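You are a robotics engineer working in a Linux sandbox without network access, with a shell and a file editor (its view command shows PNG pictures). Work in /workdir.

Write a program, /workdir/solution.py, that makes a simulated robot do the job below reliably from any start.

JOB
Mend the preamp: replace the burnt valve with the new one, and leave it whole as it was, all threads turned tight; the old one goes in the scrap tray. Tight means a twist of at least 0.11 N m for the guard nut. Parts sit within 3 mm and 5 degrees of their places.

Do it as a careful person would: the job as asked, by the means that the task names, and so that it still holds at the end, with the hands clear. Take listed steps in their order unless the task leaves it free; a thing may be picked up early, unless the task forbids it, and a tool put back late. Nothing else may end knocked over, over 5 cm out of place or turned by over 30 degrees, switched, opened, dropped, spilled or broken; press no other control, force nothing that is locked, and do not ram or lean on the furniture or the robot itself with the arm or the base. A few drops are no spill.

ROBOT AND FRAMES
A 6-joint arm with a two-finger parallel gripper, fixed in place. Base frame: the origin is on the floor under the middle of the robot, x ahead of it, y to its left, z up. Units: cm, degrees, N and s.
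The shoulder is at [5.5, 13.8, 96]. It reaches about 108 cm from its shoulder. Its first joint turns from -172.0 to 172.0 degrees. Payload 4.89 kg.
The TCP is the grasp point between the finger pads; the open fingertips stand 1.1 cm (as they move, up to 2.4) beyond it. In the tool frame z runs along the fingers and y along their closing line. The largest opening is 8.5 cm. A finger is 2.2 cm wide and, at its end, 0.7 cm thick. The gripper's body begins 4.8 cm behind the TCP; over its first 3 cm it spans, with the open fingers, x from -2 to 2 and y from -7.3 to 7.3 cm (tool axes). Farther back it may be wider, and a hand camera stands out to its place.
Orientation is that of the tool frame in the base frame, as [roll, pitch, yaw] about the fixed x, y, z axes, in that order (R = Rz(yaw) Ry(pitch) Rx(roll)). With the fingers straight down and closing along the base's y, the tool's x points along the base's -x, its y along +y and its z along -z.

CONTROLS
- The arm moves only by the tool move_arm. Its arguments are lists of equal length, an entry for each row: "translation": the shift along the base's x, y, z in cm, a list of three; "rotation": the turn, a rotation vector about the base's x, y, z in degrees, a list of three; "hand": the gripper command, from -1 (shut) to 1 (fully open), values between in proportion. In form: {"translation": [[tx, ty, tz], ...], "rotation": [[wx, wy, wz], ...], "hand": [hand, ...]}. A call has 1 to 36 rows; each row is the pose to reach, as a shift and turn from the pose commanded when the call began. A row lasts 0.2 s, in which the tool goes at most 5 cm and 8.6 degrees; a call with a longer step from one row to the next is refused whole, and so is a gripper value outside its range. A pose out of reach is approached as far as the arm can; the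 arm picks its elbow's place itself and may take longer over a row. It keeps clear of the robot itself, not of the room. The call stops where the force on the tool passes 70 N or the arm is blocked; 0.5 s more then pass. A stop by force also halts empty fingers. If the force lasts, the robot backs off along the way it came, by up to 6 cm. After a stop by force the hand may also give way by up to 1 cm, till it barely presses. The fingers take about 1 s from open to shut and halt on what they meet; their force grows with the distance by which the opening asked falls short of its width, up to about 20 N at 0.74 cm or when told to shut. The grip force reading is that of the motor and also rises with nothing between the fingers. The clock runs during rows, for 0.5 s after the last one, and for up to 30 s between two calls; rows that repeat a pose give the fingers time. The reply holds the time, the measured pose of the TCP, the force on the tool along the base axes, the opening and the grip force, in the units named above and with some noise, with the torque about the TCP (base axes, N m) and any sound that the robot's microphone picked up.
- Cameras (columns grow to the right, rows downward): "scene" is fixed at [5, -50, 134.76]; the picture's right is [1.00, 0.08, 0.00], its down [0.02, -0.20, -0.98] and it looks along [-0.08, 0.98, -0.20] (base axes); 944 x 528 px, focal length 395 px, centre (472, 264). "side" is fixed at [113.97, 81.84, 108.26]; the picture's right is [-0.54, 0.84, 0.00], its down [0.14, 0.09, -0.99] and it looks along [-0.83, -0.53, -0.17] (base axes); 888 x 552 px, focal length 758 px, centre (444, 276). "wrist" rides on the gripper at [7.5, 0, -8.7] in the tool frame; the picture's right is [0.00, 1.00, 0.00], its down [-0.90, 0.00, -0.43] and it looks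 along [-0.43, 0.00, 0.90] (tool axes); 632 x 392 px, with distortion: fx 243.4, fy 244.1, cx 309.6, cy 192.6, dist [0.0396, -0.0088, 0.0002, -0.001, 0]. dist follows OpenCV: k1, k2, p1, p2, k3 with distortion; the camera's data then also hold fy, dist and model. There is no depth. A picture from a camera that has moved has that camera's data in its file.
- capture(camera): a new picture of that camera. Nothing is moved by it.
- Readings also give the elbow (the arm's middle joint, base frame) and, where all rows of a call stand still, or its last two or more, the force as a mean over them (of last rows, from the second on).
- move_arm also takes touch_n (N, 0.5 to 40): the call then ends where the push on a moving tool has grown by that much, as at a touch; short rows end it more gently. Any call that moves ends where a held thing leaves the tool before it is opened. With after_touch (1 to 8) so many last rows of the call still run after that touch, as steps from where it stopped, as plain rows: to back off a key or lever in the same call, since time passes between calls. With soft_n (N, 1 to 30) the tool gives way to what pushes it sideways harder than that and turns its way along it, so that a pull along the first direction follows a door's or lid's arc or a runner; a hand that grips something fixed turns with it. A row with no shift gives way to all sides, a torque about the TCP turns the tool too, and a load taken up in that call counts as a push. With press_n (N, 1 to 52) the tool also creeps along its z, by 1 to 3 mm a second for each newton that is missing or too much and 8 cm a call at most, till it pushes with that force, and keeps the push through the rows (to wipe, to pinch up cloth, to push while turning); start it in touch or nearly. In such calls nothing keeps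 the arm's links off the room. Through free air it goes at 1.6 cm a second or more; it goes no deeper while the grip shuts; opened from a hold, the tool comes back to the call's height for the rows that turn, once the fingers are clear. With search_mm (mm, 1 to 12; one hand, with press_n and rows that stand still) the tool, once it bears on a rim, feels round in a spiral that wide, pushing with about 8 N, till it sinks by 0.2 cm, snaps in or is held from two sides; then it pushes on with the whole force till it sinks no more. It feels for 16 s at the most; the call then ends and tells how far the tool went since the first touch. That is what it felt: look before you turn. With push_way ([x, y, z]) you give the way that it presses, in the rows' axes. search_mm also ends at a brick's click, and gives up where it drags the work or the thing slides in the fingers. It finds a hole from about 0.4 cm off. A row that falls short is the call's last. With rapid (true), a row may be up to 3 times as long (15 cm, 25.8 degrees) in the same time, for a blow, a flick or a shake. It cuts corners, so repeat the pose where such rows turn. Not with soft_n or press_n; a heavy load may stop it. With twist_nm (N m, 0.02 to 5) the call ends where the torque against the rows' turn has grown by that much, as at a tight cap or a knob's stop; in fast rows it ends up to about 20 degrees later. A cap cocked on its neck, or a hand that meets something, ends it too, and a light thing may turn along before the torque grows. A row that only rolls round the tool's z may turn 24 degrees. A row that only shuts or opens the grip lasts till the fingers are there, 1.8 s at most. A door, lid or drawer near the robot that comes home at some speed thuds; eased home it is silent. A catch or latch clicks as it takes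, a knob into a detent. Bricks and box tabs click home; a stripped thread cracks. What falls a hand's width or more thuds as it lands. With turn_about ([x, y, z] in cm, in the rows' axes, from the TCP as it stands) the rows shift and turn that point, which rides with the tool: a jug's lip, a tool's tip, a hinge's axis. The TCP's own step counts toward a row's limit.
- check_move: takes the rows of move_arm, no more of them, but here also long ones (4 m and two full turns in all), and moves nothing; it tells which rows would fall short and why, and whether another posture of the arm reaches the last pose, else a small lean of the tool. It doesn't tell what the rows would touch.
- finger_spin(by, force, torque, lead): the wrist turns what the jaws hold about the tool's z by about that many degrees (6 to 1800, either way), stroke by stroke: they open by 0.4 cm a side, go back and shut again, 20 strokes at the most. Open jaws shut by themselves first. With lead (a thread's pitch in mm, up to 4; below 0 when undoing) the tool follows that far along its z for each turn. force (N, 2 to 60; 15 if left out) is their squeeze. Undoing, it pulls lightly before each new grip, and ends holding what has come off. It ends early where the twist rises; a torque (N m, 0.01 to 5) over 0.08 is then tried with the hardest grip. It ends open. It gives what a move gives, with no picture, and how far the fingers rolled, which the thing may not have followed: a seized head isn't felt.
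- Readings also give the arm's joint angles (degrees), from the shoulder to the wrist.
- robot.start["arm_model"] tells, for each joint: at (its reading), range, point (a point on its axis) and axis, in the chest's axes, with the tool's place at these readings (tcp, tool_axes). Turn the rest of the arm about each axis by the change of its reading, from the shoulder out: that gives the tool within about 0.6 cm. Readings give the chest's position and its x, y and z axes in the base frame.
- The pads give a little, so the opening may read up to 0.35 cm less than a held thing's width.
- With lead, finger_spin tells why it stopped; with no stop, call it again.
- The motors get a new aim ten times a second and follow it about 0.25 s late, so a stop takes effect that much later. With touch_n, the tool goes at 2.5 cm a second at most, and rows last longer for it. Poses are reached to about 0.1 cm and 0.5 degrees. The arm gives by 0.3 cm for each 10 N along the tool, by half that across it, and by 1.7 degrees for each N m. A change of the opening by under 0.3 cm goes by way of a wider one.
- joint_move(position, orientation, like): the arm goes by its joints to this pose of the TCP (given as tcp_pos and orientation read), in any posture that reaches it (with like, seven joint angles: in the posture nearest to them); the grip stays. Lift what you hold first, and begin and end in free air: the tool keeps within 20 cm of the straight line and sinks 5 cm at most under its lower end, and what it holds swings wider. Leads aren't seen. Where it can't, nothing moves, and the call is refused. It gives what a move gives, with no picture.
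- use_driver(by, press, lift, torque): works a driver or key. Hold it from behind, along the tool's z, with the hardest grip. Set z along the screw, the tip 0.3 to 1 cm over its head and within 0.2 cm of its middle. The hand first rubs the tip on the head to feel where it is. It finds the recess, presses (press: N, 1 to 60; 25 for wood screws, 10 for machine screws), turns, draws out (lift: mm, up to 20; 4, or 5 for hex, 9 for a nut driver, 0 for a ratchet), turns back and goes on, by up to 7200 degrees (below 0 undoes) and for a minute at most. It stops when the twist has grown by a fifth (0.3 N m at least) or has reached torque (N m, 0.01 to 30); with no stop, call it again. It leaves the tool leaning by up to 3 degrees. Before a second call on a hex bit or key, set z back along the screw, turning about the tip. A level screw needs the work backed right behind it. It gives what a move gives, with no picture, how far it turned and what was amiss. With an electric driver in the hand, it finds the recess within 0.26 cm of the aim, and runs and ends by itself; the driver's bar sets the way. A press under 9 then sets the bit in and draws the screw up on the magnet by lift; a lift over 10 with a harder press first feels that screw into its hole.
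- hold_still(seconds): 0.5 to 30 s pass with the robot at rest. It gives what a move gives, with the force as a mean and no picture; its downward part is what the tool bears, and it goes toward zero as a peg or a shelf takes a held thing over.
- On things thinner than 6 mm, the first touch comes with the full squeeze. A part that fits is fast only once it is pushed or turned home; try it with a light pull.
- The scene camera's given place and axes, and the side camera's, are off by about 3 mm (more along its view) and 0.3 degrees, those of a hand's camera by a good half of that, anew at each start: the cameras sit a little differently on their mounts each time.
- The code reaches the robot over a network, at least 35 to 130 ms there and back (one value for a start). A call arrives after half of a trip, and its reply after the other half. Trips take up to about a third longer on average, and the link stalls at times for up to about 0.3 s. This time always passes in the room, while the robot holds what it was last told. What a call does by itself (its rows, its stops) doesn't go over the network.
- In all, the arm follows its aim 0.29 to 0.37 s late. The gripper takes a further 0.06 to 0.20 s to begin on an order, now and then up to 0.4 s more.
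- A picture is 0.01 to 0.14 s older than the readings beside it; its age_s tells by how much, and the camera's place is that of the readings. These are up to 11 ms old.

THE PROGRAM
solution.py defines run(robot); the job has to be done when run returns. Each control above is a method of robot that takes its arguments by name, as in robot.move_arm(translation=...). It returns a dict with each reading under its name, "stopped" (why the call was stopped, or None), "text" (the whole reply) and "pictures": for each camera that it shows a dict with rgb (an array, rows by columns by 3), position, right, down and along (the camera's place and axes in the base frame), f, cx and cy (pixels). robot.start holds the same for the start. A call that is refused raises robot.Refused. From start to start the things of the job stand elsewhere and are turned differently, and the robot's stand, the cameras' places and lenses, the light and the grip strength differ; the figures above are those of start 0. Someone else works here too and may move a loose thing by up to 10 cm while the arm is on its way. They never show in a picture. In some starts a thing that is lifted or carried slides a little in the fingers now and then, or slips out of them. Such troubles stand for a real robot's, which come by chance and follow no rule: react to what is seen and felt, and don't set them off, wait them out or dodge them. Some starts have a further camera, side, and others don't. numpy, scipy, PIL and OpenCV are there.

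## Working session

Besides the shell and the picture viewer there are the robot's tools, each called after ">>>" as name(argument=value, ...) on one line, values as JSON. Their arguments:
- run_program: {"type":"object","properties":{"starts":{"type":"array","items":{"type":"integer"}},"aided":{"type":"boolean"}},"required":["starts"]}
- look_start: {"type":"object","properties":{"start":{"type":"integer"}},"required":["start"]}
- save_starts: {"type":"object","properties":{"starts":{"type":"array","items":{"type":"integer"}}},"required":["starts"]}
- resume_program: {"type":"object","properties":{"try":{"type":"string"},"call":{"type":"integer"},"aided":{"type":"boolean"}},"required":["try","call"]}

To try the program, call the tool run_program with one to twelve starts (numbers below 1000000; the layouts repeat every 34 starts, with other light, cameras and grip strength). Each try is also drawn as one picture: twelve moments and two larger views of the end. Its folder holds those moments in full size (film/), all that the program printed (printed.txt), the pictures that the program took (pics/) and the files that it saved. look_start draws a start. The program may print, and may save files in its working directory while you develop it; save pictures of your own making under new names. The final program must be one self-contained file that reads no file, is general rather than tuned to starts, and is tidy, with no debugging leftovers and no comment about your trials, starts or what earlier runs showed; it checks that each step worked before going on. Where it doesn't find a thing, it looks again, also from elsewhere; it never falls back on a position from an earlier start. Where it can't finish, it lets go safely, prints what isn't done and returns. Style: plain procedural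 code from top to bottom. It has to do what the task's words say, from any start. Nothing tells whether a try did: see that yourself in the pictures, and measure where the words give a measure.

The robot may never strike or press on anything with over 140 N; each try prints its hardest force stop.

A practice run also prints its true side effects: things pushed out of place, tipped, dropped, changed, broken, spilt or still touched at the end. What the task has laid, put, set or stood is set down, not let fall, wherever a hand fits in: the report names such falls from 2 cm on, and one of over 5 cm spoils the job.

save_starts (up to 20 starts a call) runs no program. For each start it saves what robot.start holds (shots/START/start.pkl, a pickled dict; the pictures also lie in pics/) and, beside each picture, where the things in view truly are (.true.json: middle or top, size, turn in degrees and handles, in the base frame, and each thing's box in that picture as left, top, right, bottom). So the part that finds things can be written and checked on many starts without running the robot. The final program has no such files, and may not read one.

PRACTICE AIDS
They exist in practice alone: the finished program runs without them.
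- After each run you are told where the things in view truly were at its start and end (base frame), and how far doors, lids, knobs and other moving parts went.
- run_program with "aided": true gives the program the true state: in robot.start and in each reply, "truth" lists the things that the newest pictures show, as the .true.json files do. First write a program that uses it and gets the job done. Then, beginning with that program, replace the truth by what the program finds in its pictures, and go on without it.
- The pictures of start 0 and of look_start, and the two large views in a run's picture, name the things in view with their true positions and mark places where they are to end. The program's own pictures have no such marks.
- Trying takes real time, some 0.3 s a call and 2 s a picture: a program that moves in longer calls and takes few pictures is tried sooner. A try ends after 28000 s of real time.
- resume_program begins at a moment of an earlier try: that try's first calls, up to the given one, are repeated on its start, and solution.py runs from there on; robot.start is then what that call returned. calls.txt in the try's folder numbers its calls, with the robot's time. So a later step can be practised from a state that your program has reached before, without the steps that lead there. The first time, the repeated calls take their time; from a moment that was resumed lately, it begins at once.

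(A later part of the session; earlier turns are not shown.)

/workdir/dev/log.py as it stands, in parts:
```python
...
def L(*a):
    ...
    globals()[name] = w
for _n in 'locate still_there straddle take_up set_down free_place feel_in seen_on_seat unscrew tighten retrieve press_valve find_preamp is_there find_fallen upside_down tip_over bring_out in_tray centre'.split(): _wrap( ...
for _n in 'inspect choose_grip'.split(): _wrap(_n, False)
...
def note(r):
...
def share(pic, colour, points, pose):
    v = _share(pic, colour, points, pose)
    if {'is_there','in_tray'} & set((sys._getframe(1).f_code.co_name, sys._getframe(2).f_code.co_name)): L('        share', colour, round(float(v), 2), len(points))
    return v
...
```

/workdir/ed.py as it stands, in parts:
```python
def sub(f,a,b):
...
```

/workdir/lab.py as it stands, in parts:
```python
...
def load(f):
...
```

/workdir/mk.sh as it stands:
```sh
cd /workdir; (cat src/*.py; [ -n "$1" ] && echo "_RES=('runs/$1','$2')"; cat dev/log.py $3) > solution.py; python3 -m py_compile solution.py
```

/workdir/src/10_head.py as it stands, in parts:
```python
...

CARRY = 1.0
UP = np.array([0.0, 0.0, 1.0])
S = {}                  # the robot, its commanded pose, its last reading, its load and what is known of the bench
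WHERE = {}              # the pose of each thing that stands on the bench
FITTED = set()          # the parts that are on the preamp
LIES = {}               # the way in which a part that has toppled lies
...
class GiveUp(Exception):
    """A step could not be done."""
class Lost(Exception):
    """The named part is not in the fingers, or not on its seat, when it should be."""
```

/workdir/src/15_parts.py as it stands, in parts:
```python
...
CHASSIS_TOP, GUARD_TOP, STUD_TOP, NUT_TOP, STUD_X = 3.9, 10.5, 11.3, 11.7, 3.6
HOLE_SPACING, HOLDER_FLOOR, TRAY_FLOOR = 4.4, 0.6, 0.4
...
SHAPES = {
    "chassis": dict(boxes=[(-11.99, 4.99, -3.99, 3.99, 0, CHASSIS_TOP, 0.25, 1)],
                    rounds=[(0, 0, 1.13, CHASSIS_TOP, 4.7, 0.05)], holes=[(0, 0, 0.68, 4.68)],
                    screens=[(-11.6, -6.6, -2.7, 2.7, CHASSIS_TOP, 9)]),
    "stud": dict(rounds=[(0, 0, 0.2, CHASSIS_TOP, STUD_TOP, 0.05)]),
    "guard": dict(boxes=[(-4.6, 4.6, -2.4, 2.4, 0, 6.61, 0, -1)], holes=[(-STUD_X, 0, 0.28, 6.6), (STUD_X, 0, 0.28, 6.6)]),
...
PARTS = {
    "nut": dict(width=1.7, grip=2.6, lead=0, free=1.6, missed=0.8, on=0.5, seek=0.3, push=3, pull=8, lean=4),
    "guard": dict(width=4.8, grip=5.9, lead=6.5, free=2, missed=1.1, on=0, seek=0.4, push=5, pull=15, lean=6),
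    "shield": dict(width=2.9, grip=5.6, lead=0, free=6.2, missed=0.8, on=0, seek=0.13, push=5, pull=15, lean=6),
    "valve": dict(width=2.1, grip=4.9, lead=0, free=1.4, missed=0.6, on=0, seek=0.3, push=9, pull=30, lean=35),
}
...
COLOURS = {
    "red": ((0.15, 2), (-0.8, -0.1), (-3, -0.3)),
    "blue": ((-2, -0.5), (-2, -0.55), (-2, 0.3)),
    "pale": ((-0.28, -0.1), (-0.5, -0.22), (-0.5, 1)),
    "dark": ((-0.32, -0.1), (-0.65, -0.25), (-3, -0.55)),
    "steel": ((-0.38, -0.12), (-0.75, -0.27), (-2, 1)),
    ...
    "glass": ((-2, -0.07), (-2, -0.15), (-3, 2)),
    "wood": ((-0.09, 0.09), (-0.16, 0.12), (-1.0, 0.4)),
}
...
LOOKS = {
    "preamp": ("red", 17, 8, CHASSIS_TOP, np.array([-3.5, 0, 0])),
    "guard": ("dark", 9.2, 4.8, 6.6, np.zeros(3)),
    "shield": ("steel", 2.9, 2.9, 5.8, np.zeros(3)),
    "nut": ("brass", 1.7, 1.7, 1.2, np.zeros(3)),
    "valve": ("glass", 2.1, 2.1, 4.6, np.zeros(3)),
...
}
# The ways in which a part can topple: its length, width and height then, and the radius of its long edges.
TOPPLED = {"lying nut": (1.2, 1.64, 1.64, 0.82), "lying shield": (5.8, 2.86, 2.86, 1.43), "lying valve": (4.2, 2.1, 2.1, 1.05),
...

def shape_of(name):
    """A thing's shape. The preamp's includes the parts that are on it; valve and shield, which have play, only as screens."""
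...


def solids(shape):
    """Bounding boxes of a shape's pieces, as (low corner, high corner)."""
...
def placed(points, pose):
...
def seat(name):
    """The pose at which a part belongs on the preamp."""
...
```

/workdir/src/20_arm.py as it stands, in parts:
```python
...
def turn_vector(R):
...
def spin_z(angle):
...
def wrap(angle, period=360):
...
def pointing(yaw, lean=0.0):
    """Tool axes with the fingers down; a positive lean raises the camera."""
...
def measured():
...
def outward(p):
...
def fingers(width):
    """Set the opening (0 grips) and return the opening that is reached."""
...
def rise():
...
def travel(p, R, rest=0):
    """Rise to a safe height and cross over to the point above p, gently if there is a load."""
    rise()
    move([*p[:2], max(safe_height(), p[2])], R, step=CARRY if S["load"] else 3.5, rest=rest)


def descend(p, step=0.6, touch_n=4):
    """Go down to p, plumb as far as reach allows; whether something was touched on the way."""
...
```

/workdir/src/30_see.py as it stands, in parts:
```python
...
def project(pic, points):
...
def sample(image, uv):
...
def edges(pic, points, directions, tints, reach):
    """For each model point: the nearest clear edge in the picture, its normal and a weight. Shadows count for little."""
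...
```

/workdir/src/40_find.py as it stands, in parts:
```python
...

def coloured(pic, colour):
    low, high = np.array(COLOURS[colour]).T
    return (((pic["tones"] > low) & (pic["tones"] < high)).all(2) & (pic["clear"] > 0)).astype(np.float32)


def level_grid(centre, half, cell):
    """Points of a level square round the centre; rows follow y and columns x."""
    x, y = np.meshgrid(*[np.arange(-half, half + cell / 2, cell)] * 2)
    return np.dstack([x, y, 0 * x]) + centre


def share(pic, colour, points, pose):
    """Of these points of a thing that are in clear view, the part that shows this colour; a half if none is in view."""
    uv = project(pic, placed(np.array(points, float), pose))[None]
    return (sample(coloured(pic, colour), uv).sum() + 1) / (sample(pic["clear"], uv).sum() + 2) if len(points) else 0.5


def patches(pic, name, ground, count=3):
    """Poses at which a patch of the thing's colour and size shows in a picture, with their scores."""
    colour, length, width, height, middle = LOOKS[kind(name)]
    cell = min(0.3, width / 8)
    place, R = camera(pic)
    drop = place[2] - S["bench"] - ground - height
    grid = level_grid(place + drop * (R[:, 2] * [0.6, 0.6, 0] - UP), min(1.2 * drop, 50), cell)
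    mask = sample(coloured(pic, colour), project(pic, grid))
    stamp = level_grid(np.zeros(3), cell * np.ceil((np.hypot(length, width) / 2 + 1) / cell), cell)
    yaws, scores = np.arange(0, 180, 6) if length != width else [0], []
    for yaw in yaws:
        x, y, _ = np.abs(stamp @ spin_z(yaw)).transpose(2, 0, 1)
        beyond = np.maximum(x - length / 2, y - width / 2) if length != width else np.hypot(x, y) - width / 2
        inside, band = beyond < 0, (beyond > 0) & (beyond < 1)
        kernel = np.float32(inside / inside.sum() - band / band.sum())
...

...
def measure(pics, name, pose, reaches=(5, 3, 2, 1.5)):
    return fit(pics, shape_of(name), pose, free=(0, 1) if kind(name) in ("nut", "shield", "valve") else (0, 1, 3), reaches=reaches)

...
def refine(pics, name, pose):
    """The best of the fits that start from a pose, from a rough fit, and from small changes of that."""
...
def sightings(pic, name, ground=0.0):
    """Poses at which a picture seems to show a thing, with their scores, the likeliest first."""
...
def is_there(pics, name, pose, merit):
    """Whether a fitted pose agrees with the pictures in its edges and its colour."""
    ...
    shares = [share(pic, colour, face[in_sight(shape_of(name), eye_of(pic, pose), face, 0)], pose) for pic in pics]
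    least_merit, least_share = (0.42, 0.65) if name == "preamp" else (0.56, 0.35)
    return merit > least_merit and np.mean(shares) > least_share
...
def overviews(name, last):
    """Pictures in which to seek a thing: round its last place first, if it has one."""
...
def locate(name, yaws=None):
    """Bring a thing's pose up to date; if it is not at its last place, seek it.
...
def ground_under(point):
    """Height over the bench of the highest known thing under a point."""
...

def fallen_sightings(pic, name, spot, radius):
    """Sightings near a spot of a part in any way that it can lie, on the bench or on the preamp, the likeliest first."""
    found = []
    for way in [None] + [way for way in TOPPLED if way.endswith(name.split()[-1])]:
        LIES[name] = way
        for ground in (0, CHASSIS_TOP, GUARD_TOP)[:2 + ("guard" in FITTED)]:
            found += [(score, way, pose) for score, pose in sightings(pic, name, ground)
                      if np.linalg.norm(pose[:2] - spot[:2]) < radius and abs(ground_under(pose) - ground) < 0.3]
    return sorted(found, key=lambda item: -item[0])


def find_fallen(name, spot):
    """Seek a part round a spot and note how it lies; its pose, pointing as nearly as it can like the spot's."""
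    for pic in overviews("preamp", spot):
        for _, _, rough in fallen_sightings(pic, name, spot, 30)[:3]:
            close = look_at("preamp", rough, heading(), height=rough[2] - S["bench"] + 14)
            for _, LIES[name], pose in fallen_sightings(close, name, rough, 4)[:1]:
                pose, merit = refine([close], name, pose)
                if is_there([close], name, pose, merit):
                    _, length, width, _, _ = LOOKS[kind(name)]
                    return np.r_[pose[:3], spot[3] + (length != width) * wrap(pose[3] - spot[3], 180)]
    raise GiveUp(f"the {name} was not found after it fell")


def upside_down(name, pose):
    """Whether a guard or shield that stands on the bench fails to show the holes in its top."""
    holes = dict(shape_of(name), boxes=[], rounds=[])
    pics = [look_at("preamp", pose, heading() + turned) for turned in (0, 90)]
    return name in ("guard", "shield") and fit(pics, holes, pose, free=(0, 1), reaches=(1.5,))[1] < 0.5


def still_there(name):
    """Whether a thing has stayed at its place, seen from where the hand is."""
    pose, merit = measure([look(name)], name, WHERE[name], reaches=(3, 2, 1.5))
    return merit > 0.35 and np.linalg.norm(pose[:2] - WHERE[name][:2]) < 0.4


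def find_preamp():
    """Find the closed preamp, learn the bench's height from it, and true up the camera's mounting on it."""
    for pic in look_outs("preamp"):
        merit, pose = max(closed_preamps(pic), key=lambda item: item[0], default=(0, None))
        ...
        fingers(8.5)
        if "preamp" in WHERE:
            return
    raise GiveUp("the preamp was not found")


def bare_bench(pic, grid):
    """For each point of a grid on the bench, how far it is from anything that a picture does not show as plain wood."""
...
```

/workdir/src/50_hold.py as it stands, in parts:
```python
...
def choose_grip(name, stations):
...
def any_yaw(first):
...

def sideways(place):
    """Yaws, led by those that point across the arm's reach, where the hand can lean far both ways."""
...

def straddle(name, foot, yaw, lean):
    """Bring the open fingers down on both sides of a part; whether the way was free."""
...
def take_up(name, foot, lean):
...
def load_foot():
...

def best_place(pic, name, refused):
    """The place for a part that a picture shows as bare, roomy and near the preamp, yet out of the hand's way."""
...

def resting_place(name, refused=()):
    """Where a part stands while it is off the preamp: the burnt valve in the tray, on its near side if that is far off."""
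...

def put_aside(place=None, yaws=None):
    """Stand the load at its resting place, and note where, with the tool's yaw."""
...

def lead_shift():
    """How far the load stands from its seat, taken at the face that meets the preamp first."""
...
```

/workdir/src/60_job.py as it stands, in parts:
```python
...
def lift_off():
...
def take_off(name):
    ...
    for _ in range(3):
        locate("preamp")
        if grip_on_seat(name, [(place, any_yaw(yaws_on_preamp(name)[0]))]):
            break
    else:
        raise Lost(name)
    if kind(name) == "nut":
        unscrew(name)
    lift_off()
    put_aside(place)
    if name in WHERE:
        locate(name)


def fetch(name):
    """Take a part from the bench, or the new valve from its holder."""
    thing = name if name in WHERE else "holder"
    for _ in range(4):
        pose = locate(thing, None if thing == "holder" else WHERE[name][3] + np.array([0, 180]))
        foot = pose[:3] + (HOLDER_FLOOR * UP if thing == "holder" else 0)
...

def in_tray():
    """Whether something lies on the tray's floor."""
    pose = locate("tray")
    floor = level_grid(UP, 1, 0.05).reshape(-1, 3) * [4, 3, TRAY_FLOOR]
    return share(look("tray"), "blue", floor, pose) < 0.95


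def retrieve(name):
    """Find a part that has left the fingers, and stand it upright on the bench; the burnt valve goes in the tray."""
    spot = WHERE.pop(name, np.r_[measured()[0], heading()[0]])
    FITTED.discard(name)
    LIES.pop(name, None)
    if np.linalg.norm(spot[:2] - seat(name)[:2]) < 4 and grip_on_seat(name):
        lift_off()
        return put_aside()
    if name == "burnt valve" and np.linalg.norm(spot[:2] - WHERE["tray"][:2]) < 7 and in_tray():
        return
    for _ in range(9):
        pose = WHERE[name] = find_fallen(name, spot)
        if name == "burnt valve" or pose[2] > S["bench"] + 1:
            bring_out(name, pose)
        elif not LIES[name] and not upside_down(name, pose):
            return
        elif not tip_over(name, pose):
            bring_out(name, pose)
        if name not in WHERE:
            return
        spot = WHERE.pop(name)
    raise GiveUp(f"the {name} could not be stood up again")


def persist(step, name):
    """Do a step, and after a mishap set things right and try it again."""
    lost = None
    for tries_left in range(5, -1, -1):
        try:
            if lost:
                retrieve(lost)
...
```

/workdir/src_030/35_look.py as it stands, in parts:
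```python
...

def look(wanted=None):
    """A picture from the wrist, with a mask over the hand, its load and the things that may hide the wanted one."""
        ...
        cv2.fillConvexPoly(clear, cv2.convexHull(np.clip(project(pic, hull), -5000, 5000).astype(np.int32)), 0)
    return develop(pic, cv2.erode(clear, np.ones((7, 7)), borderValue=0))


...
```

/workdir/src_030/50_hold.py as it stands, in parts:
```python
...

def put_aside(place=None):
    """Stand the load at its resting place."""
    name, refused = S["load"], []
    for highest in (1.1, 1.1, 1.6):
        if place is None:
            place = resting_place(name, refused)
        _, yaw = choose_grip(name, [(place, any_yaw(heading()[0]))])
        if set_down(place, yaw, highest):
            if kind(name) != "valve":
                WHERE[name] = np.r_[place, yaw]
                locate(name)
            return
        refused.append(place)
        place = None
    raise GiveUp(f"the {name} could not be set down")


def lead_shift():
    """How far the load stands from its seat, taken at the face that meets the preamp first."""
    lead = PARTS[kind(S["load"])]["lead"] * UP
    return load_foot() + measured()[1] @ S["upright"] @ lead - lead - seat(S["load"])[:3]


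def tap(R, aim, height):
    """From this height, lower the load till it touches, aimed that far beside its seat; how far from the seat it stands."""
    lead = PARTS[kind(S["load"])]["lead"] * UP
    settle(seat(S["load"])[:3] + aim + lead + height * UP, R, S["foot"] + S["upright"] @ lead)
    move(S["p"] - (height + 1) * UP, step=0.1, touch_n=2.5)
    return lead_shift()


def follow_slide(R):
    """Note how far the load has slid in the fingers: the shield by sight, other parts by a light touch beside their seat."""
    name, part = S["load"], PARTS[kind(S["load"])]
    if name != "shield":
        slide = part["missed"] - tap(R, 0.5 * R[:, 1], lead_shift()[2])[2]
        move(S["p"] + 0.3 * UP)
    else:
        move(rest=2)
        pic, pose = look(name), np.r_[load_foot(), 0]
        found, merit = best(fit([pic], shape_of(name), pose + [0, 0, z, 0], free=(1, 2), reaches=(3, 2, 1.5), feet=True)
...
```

```bash
cd /workdir; cp -r src src_031; cat ed.py; cat > e1.py <<'E'
from ed import sub
sub('src/10_head.py','CARRY = 1.0\n','')
sub('src/20_arm.py','step=CARRY if S["load"] else 3.5','step=1 if S["load"] else 3.5')
sub('src/15_parts.py','''    "wood": ((-0.09''','''    "murky": ((-2, 2), (-2, 2), (-5, -1.05)),
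    "wood": ((-0.09''')
s=open('src/15_parts.py').read()
a=s.index('# The ways in which a part can topple'); b=s.index('def shape_of')
s=s[:a]+'''# The ways in which a part can come to lie: its colour, length, width and height then, and the radius of its long edges.
TOPPLED = {
    "lying nut": ("brass", 1.2, 1.64, 1.64, 0.82),
    "lying shield": ("steel", 5.8, 2.86, 2.86, 1.43),
    "lying new valve": ("glass", 4.2, 2.1, 2.1, 1.05),
    "lying burnt valve": ("murky", 3.6, 2.1, 2.1, 1.05),
    "lying guard": ("dark", 9.2, 6.6, 4.8, 0),
    "upended guard": ("dark", 6.6, 4.8, 9.2, 0),
    "inverted guard": ("murky", 9.2, 4.8, 6.6, 0),
    "inverted shield": ("murky", 2.9, 2.9, 5.8, 0),
}
for way, (colour, length, width, height, radius) in TOPPLED.items():
    SHAPES[way] = dict(boxes=[(-length / 2, length / 2, -width / 2, width / 2, 0, height, radius, 0)])
    LOOKS[way] = (colour, length, width, height, np.zeros(3))
    PARTS[way] = dict(width=width, grip=max(2.6, height - 0.7), lean=12)
SHAPES["inverted shield"] = dict(SHAPES["shield"], holes=[])


def kind(name):
    return LIES.get(name) or name.split()[-1]


def is_round(name):
    return LOOKS[kind(name)][1] == LOOKS[kind(name)][2]


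'''+s[b:]
open('src/15_parts.py','w').write(s)

# ---- looking
sub('src/35_look.py','''def look(wanted=None):''','''def coloured(pic, colour):
    low, high = np.array(COLOURS[colour]).T
    return (((pic["tones"] > low) & (pic["tones"] < high)).all(2) & (pic["clear"] > 0)).astype(np.float32)


def level_grid(centre, half, cell):
    """Points of a level square round the centre; rows follow y and columns x."""
    x, y = np.meshgrid(*[np.arange(-half, half + cell / 2, cell)] * 2)
    return np.dstack([x, y, 0 * x]) + centre


def bench_grid():
    return level_grid(S["middle"], 50, 0.5)


def on_map(values, points):
    """What a map over the bench's grid holds at these points."""
    return sample(values, ((points - S["middle"])[..., :2] + 50) / 0.5)


def bare_bench(pic):
    """A map of where a picture shows plain wood."""
    shade = cv2.GaussianBlur(np.log(pic["rgb"][..., 1].astype(np.float32) + 4), (0, 0), 0.7)
    dy, dx = np.gradient(shade)
    xx, xy, yy = (cv2.GaussianBlur(term, (0, 0), 3) for term in (dx * dx, dx * dy, dy * dy))
    speckle = np.sqrt(np.maximum((xx + yy) / 2 - np.hypot((xx - yy) / 2, xy), 0))
    plain = cv2.medianBlur((coloured(pic, "wood") * (speckle < 0.008)).astype(np.uint8), 5)
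    return sample(plain, project(pic, bench_grid()))


def look(wanted=None):''')
sub('src/35_look.py','''    return develop(pic, cv2.erode(clear, np.ones((7, 7)), borderValue=0))
''','''    pic = develop(pic, cv2.erode(clear, np.ones((7, 7)), borderValue=0))
    if "middle" in S:
        S["was bare"] = np.maximum(S["was bare"], cv2.dilate(bare_bench(pic), np.ones((7, 7))))
    return pic
''')
s=open('src/40_find.py').read()
a=s.index('def coloured'); b=s.index('def share'); s=s[:a]+s[b:]
a=s.index('def bare_bench'); s=s[:a].rstrip()+'\n'
a=s.index('def fallen_sightings'); b=s.index('def still_there')
s=s[:a]+'''def fallen_sightings(pic, name, spot, radius):
    """Sightings near a spot of a part in any way that it can lie, on the bench or on the preamp, the likeliest first."""
    found = []
    for way in [None] + [way for way in TOPPLED if name.endswith(way.split(" ", 1)[1])]:
        LIES[name] = way
        for ground in (0, CHASSIS_TOP, GUARD_TOP)[:2 + ("guard" in FITTED)]:
            found += [(score, way, pose) for score, pose in sightings(pic, name, ground)
                      if np.linalg.norm(pose[:2] - spot[:2]) < radius and abs(ground_under(pose) - ground) < 0.3]
    return sorted(found, key=lambda item: -item[0])


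def upside_down(pic, name, pose):
    """Whether a standing guard or shield is open at the top: the guard is probed with the fingers, the shield is judged by colour."""
    if name == "shield":
        ring = [spin_z(angle) @ [radius, 0, 5.8] for angle in range(0, 360, 15) for radius in (0.75, 1)]
        return share(pic, "steel", ring, pose) < 0.5
    fingers(0)
    travel(*viewpoint(pose, pose[3] + np.array([0, 180]), 0, 0))
    touched = descend(pose[:3] + 8 * UP, step=0.3, touch_n=2)
    rise()
    return not touched


def cap_first(pic, pose):
    """The pose of the lying new valve, pointing to the end with the mirror cap, which shows the stronger contrasts."""
    end = level_grid(UP, 1, 0.1).reshape(-1, 3) * [0.5, 0.7, 1.6] + [1.7, 0, 0]
    return max((pose, pose + [0, 0, 0, 180]), key=lambda way: sample(pic["tones"], project(pic, placed(end, way))[None])[0].std(0).sum())


def find_fallen(name, spot):
    """Seek a part round a spot and note how it lies; its pose, pointing as nearly as it can like the spot's."""
    tried = []
    for pic in overviews("preamp", spot):
        for _, _, rough in fallen_sightings(pic, name, spot, 35)[:4]:
            if sum(np.linalg.norm(rough[:2] - old[:2]) < 2 for old in tried) > 2:
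                continue
            close = look_at("preamp", rough, heading() + 90 * len(tried), height=rough[2] - S["bench"] + 14)
            tried.append(rough)
            for _, LIES[name], pose in fallen_sightings(close, name, rough, 4)[:1]:
                pose, merit = refine([close], name, pose)
                if is_there([close], name, pose, merit):
                    pose[3] = spot[3] + (0 if is_round(name) else wrap(pose[3] - spot[3], 180))
                    if kind(name) in ("guard", "shield", "inverted guard", "inverted shield"):
                        LIES[name] = "inverted " + name if upside_down(close, name, pose) else None
                    return cap_first(close, pose) if kind(name) == "lying new valve" else pose
    raise GiveUp(f"the {name} was not found after it fell")


'''+s[b:]
open('src/40_find.py','w').write(s)
sub('src/40_find.py','''    mask = sample(coloured(pic, colour), project(pic, grid))
''','''    mask = sample(coloured(pic, colour), project(pic, grid))
    if name in LIES and not ground:
        mask *= on_map(S["was bare"], grid)
''')
sub('src/40_find.py','free=(0, 1) if kind(name) in ("nut", "shield", "valve") else (0, 1, 3)','free=(0, 1) if is_round(name) else (0, 1, 3)')
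sub('src/40_find.py','(0.42, 0.65) if name == "preamp" else','(0.42, 0.65) if name == "preamp" or "valve" in name else')
sub('src/40_find.py','''        if "preamp" in WHERE:
            return
''','''        if "preamp" in WHERE:
            S.update({"middle": WHERE["preamp"][:3], "was bare": 0})
            return
''')

# ---- handling
s=open('src/50_hold.py').read()
a=s.index('def sideways'); b=s.index('def straddle'); s=s[:a]+s[b:]
a=s.index('def best_place'); b=s.index('def resting_place')
s=s[:a]+'''def room_map(pic):
    """A map of how far the bench is from anything that a picture does not show as plain wood."""
    bare = cv2.copyMakeBorder(bare_bench(pic), 1, 1, 1, 1, cv2.BORDER_CONSTANT, value=0)
    return 0.5 * cv2.distanceTransform(bare, cv2.DIST_L2, 5)[1:-1, 1:-1]


def best_place(room, name, refused, farthest=87):
    """The place for a part that is roomy and near the preamp, yet out of the hand's way, with its cost."""
    radius = max(np.linalg.norm(high[:2]) for _, high in solids(shape_of(name)))
    grid = bench_grid()
    reach = np.linalg.norm((grid - S["base"])[..., :2], axis=2)
    cost = np.linalg.norm(grid - WHERE["preamp"][:3], axis=2) + 8 * np.maximum(0, radius + 4 - room) + np.maximum(0, reach - 80)
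    for tall in (WHERE["preamp"][:3], placed(np.array([-9, 0, 0]), WHERE["preamp"]), WHERE["holder"][:3], WHERE["tray"][:3]):
        cost += 4 * np.maximum(0, 14 - np.linalg.norm(grid - tall, axis=2))
    good = (room > radius + 0.5) & (reach > 45) & (reach < farthest)
    for place in refused:
        if place is not None:
            good &= np.linalg.norm(grid - place, axis=2) > radius + 10
    return (cost[good].min(), grid[good][cost[good].argmin()]) if good.any() else (np.inf, None)


def free_place(name, refused=()):
    """Look for a place for a part; a nut leaves the best one for the guard."""
    for pic in look_outs(None):
        room = room_map(pic)
        kept = best_place(room, "guard", [])[1] if kind(name) == "nut" and "guard" in FITTED else None
        _, place = best_place(room, name, [kept, *refused])
        if place is not None:
            return place
    raise GiveUp(f"there is no bare place for the {name}")


def work_place(name):
    """A pose on the bench that points across the arm's reach, where the hand can lean far, to bare bench beside it."""
    out = (bench_grid() - S["base"]) * [1, 1, 0]
    out /= np.linalg.norm(out, axis=2, keepdims=True) + 1e-9
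    room, choices = 0, []
    for looks, pic in enumerate(look_outs(None)):
        room = np.maximum(room, room_map(pic))
        for side in (85, -85):
            beside = on_map(room, bench_grid() + 9 * out @ spin_z(side).T)
            cost, place = best_place(np.minimum(room, beside), name, [], farthest=79)
            if place is not None and on_map(beside, place[None, None]) > 5.5 - 0.5 * looks:
                choices.append((cost, np.r_[place, np.degrees(np.arctan2(*outward(place)[1::-1])) + side]))
        if choices:
            return min(choices, key=lambda item: item[0])[1]
    raise GiveUp(f"there is no room to stand the {name} up")


'''+s[b:]
a=s.index('def put_aside'); b=s.index('def lead_shift')
s=s[:a]+'''def put_aside(place=None):
    """Stand the load at its resting place, and note where, with the tool's yaw."""
    name, refused = S["load"], []
    for highest in (1.1, 1.1, 1.6):
        if place is None:
            place = resting_place(name, refused)
        _, yaw = choose_grip(name, [(place, any_yaw(heading()[0]))])
        if set_down(place, yaw, highest, "tray" if name == "burnt valve" else None):
            if name != "burnt valve":
                WHERE[name] = np.r_[place, yaw]
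            return
        refused.append(place)
        place = None
    raise GiveUp(f"the {name} could not be set down")


def stand_at(pose, yaw):
    """Set the load down at a pose, or else anywhere."""
    name = S["load"]
    if set_down(pose, yaw, highest=2.5):
        WHERE[name] = pose
    else:
        put_aside()


def tip_over(name, pose):
    """Give a part a quarter turn that raises the end to which its pose points.

    The hand leans by 45 degrees toward that end to take it, and rolls half round to set it down.
    Its camera is on the low side where the grip is high.
    """
    _, length, width, height, _ = LOOKS[kind(name)]
    along, lean = spin_z(pose[3])[:, 0], 45 if height <= length else -45
    yaw = pose[3] + 180 * (lean < 0)
    pads = pose[:3] + max(length / 2 - 1.5, 0.3) * along + max(height - 1.5, 1.7) * UP
    foot = pads - (PARTS[kind(name)]["grip"] - 1.4) * UP
    if straddle(name, foot, yaw, lean) and take_up(name, pose[:3] + height / 2 * UP - length / 2 * along, -lean):
        stand_at(pose + [0, 0, 0, 180], yaw + 180)


def bring_out(name, pose, goal):
    """Lift a fallen part from above and set it down at the goal; the burnt valve goes in the tray."""
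    yaws = any_yaw(heading()[0]) if is_round(name) else pose[3] + np.array([0, 180])
    lean, yaw = choose_grip(name, [(pose, yaws), (goal, any_yaw(0))])
    if straddle(name, pose, yaw, lean) and take_up(name, pose, lean):
        if name == "burnt valve":
            return put_aside(goal)
        stand_at(goal, goal[3] + (0 if is_round(name) else yaw - pose[3]))


'''+s[b:]
open('src/50_hold.py','w').write(s)

s=open('src/60_job.py').read()
a=s.index('def retrieve'); b=s.index('def persist')
s=s[:a]+'''def retrieve(name):
    """Find a part that has left the fingers, and stand it upright on the bench; the burnt valve goes in the tray."""
    spot, goal = WHERE.pop(name, np.r_[measured()[0], heading()[0]]), None
    FITTED.discard(name)
    LIES.pop(name, None)
    if np.linalg.norm(spot[:2] - seat(name)[:2]) < 4 and grip_on_seat(name):
        lift_off()
        return put_aside()
    if name == "burnt valve" and in_tray():
        return
    for _ in range(12):
        pose = WHERE[name] = find_fallen(name, spot)
        if name == "burnt valve":
            bring_out(name, pose, resting_place(name))
        elif not LIES[name] and pose[2] < S["bench"] + 1:
            del LIES[name]
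            return
        else:
            goal = work_place(name) if goal is None else goal
            if np.linalg.norm(pose[:3] - goal[:3]) < 2.5 and abs(wrap(pose[3] - goal[3])) < 15:
                tip_over(name, pose)
            else:
                bring_out(name, pose, goal)
        if name not in WHERE:
            return
        spot = WHERE.pop(name)
    raise GiveUp(f"the {name} could not be stood up again")


'''+s[b:]
open('src/60_job.py','w').write(s)
sub('src/60_job.py','''    fetch(name)
    for last_try in (False, True):
        locate("preamp")
        _, yaw = choose_grip(name, [(seat(name), yaws_on_preamp(name))])
        home''','''    locate("preamp")
    fetch(name)
    for last_try in (False, True):
        _, yaw = choose_grip(name, [(seat(name), yaws_on_preamp(name))])
        travel(seat(name), pointing(yaw, S["lean"]), rest=2)
        if last_try or not still_there("preamp"):
            locate("preamp")
            _, yaw = choose_grip(name, [(seat(name), yaws_on_preamp(name))])
        home''')
E
python3 e1.py; grep -n "sideways\|bare_bench" src/*.py
```

```text
def sub(f,a,b):
    f='/workdir/'+f; s=open(f).read(); assert s.count(a)==1,(f,a,s.count(a)); open(f,'w').write(s.replace(a,b))
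src/35_look.py:40:def bare_bench(pic):
src/35_look.py:64:        S["was bare"] = np.maximum(S["was bare"], cv2.dilate(bare_bench(pic), np.ones((7, 7))))
src/50_hold.py:128:    bare = cv2.copyMakeBorder(bare_bench(pic), 1, 1, 1, 1, cv2.BORDER_CONSTANT, value=0)
```

```bash
cd /workdir; cat > e2.py <<'E'
from ed import sub
sub('src/50_hold.py','''            beside = on_map(room, bench_grid() + 9 * out @ spin_z(side).T)
            cost, place = best_place(np.minimum(room, beside), name, [], farthest=79)
            if place is not None and on_map(beside, place[None, None]) > 5.5 - 0.5 * looks:
''','''            beside = bench_grid() + 9 * out @ spin_z(side).T
            free = (on_map(room, beside) > 6 - 0.7 * looks) & (np.linalg.norm(beside - WHERE["preamp"][:3], axis=2) > 13)
            cost, place = best_place(room * free, name, [], farthest=79)
            if place is not None:
''')
sub('dev/log.py',"find_fallen upside_down tip_over bring_out in_tray centre'","find_fallen upside_down tip_over bring_out in_tray centre work_place'")
sub('dev/log.py',"{'is_there','in_tray'}","{'is_there','in_tray','upside_down'}")
E
python3 e2.py; cat > dev/drop.py <<'E'

# ---- dev: drops made by opening the fingers at a random moment of a carry
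_rng = None; _D = dict(due=None, inside=0); _P = globals().get('_P', dict(nut=.4, guard=.6, shield=.6, valve=.6)); _SEEN = set()
_tu = take_up
def take_up(name, foot, lean):
    global _rng
    if _rng is None: _rng = np.random.default_rng(int(S['robot'].start['pictures']['wrist']['rgb'].sum()) + _SEED)
    r = _tu(name, foot, lean); key = (name, _D['step']); _D['due'] = None
    if r and not _D['inside'] and key not in _SEEN:
        _SEEN.add(key)
        if _rng.random() < _P[kind(name)]: _D['due'] = _rng.uniform(3, 9); _D['t0'] = S['reading']['t']
    return r
_un = unscrew
def unscrew(name):
    _un(name); _D['t0'] = S['reading']['t']
_send = send
def send(poses, **stops):
    if S['load'] and _D['due'] is not None:
        t = S['reading']['t'] - _D['t0']; p = S['p']
        for k, (q, _) in enumerate(poses):
            t += max(.2, np.linalg.norm(q - p) / 2.5 * ('touch_n' in stops)); p = q
            if t > _D['due']:
                _D['due'] = None; w = PARTS[kind(S['load'])]['width']; rows = (poses + [poses[-1]] * 3)[:k + 3][-36:]
                note(S['robot'].move_arm(translation=[(p - S['p']).tolist() for p, _ in rows], rotation=[turn_vector(R @ S['R'].T).tolist() for _, R in rows],
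                     hand=[-1.0] * (len(rows) - 3) + [(w + 1.2) / 4.25 - 1] * 3, **stops))
                L('!!! DROP', S['load'], 'at', (load_foot() - WHERE['preamp'][:3]) @ spin_z(WHERE['preamp'][3]))
                S['width'] = w + 1.2; _send([(S['p'], S['R'])] * 2); _send([(S['p'] + UP, S['R'])])
                name, S['load'] = S['load'], None; S['width'] = 0
                raise Lost(name)
    return _send(poses, **stops)
_rt = retrieve
def retrieve(name):
    _D['inside'] = 1
    try: return _rt(name)
    finally: _D['inside'] = 0
_ps = persist
def persist(step, name):
    _D['step'] = step.__name__; _ps(step, name)
_SEED = 1
E
cat > t26.py <<'E'
from lab import *
v=[]
for f in sorted(glob.glob('runs/030_*/*_tray.pkl')):
    p=load(f)
    if 'tray' not in WHERE or p['r']['opening']<3: continue
    floor = level_grid(UP, 1, 0.05).reshape(-1, 3) * [4, 3, TRAY_FLOOR]
    v.append(round(float(share(p,'blue',floor,WHERE['tray'])),3))
print(sorted(v)); 
E
python3 t26.py; grep -h -B1 'in_tray' runs/031_*/log.txt | cut -c1-80; ./mk.sh "" "" dev/drop.py
```

```text
[0.895, 0.925, 0.936, 0.959, 0.959, 0.962, 0.962, 0.966, 0.977, 0.981, 0.989]
 1424.0         share blue 0.97 1681
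 1424.0   in_tray -> False
--
  767.4         share blue 0.67 1681
  767.4   in_tray -> True
--
 1149.1         share blue 0.55 1681
 1149.1   in_tray -> True
--
  792.5         share blue 0.96 1681
  792.5   in_tray -> False
--
  825.9         share blue 0.6 1681
  825.9   in_tray -> True
```

```bash
cd /workdir; cat > t26.py <<'E'
from lab import *
import re
ims=[];fs=[]
for d in sorted(glob.glob('runs/031_*')):
    ls=open(d+'/log.txt').read().split('\n')
    for i,l in enumerate(ls):
        if 'in_tray' in l: fs.append(d+'/'+ls[i-2].split()[2]+'.pkl')
fs+=[f for f in sorted(glob.glob('runs/030_*/*_tray.pkl')) if 'tray' in pickle.load(open(f,'rb'))['where']][::2]
for f in fs[:18]:
    p=load(f); pose=WHERE['tray']
    g=placed(level_grid(UP,1,.02)*[5.5,5.5,TRAY_FLOOR],pose); uv=project(p,g)
    im=cv2.resize(np.clip(sample(p['rgb'],uv),0,255).astype(np.uint8),(220,220)); m=cv2.resize(sample(coloured(p,'blue'),uv),(220,220))
    cv2.drawContours(im,cv2.findContours((m>.5).astype(np.uint8),cv2.RETR_LIST,cv2.CHAIN_APPROX_NONE)[0],-1,(0,255,0),1)
    cv2.putText(im,f[5:-9].replace('start',''),(3,14),0,.45,(255,255,0),1); ims.append(im)
out(ims,6)
E
python3 t26.py
```

```text
(no output)
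```

View /workdir/pics/v.png

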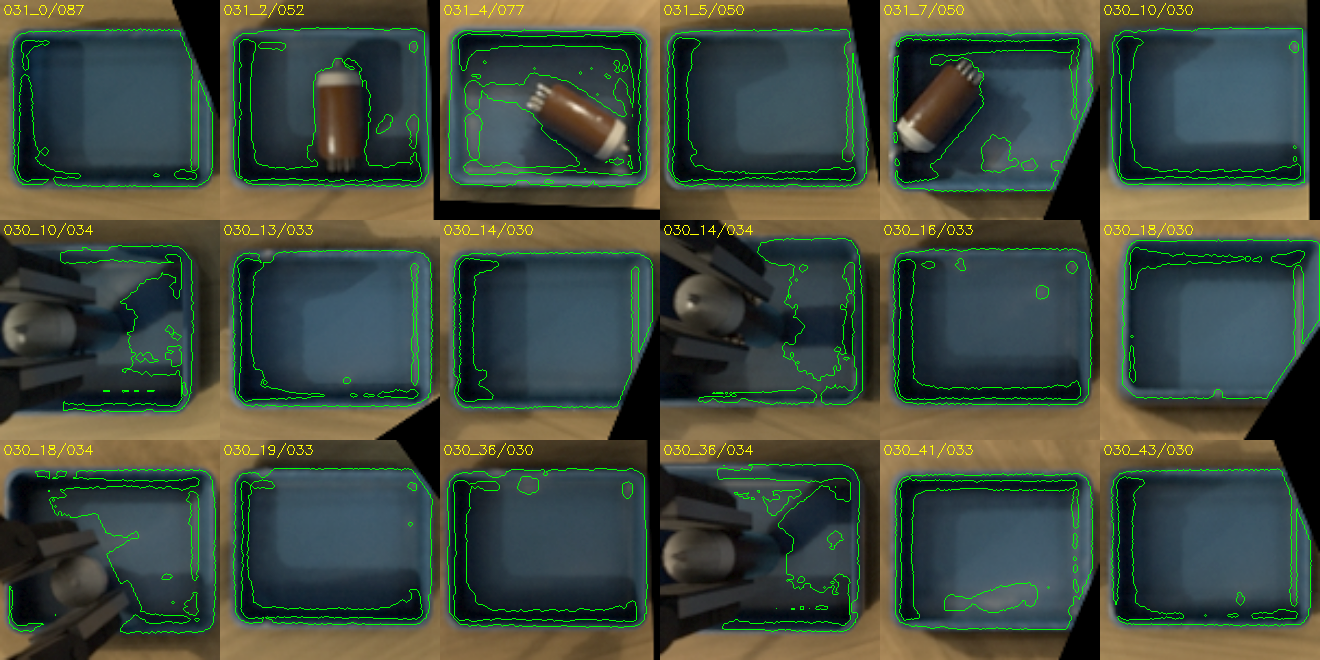

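```bash
cd /workdir; cat > t26.py <<'E'
from lab import *
COLOURS['warm']=((-0.3,2),(-0.5,2),(-2.2,2))
fs=[]
for d in sorted(glob.glob('runs/031_*')):
    ls=open(d+'/log.txt').read().split('\n')
    for i,l in enumerate(ls):
        if 'in_tray' in l: fs.append(d+'/'+ls[i-2].split()[2]+'.pkl')
fs+=[f for f in sorted(glob.glob('runs/0[23][09]_*/*_tray.pkl')) if 'tray' in pickle.load(open(f,'rb'))['where']]
v=[]
for f in fs:
    p=load(f); pose=WHERE['tray']
    if p['r']['opening']<3 and 'runs/031' not in f: continue
    floor = level_grid(UP, 1, 0.05).reshape(-1, 3) * [3.8, 2.8, 1.5]
    v.append(round(float(share(p,'warm',floor,pose)),3))
print(v)
E
python3 t26.py
```

```text
[0.001, 0.189, 0.19, 0.001, 0.177, 0.001, 0.001, 0.001, 0.001, 0.001, 0.001, 0.001, 0.001, 0.001, 0.001, 0.001, 0.001, 0.001, 0.001, 0.001, 0.001, 0.001, 0.001, 0.001, 0.001, 0.001, 0.001]
```

```bash
cd /workdir; cat > e2.py <<'E'
from ed import sub
sub('src/15_parts.py','''    "wood": ((-0.09''','''    "warm": ((-0.3, 2), (-0.5, 2), (-2.2, 2)),
    "wood": ((-0.09''')
sub('src/60_job.py','''def in_tray():
    """Whether something lies on the tray's floor."""
    pose = locate("tray")
    floor = level_grid(UP, 1, 0.05).reshape(-1, 3) * [4, 3, TRAY_FLOOR]
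    return share(look("tray"), "blue", floor, pose) < 0.95


''','')
sub('src/40_find.py','''def find_preamp():''','''def in_tray():
    """Whether the burnt valve shows against the blue inside of the tray."""
    pose = locate("tray")
    inside = level_grid(UP, 1, 0.05).reshape(-1, 3) * [3.8, 2.8, 1.5]
    return share(look_at("tray", pose, heading(), ahead=1), "warm", inside, pose) > 0.025


def find_preamp():''')
sub('src/60_job.py','''    if name in WHERE:
        locate(name)

''','''    if name in WHERE:
        locate(name)
    elif not in_tray():
        raise Lost(name)

''')
E
python3 e2.py; ./mk.sh "" "" dev/drop.py
```

```text
(no output)
```

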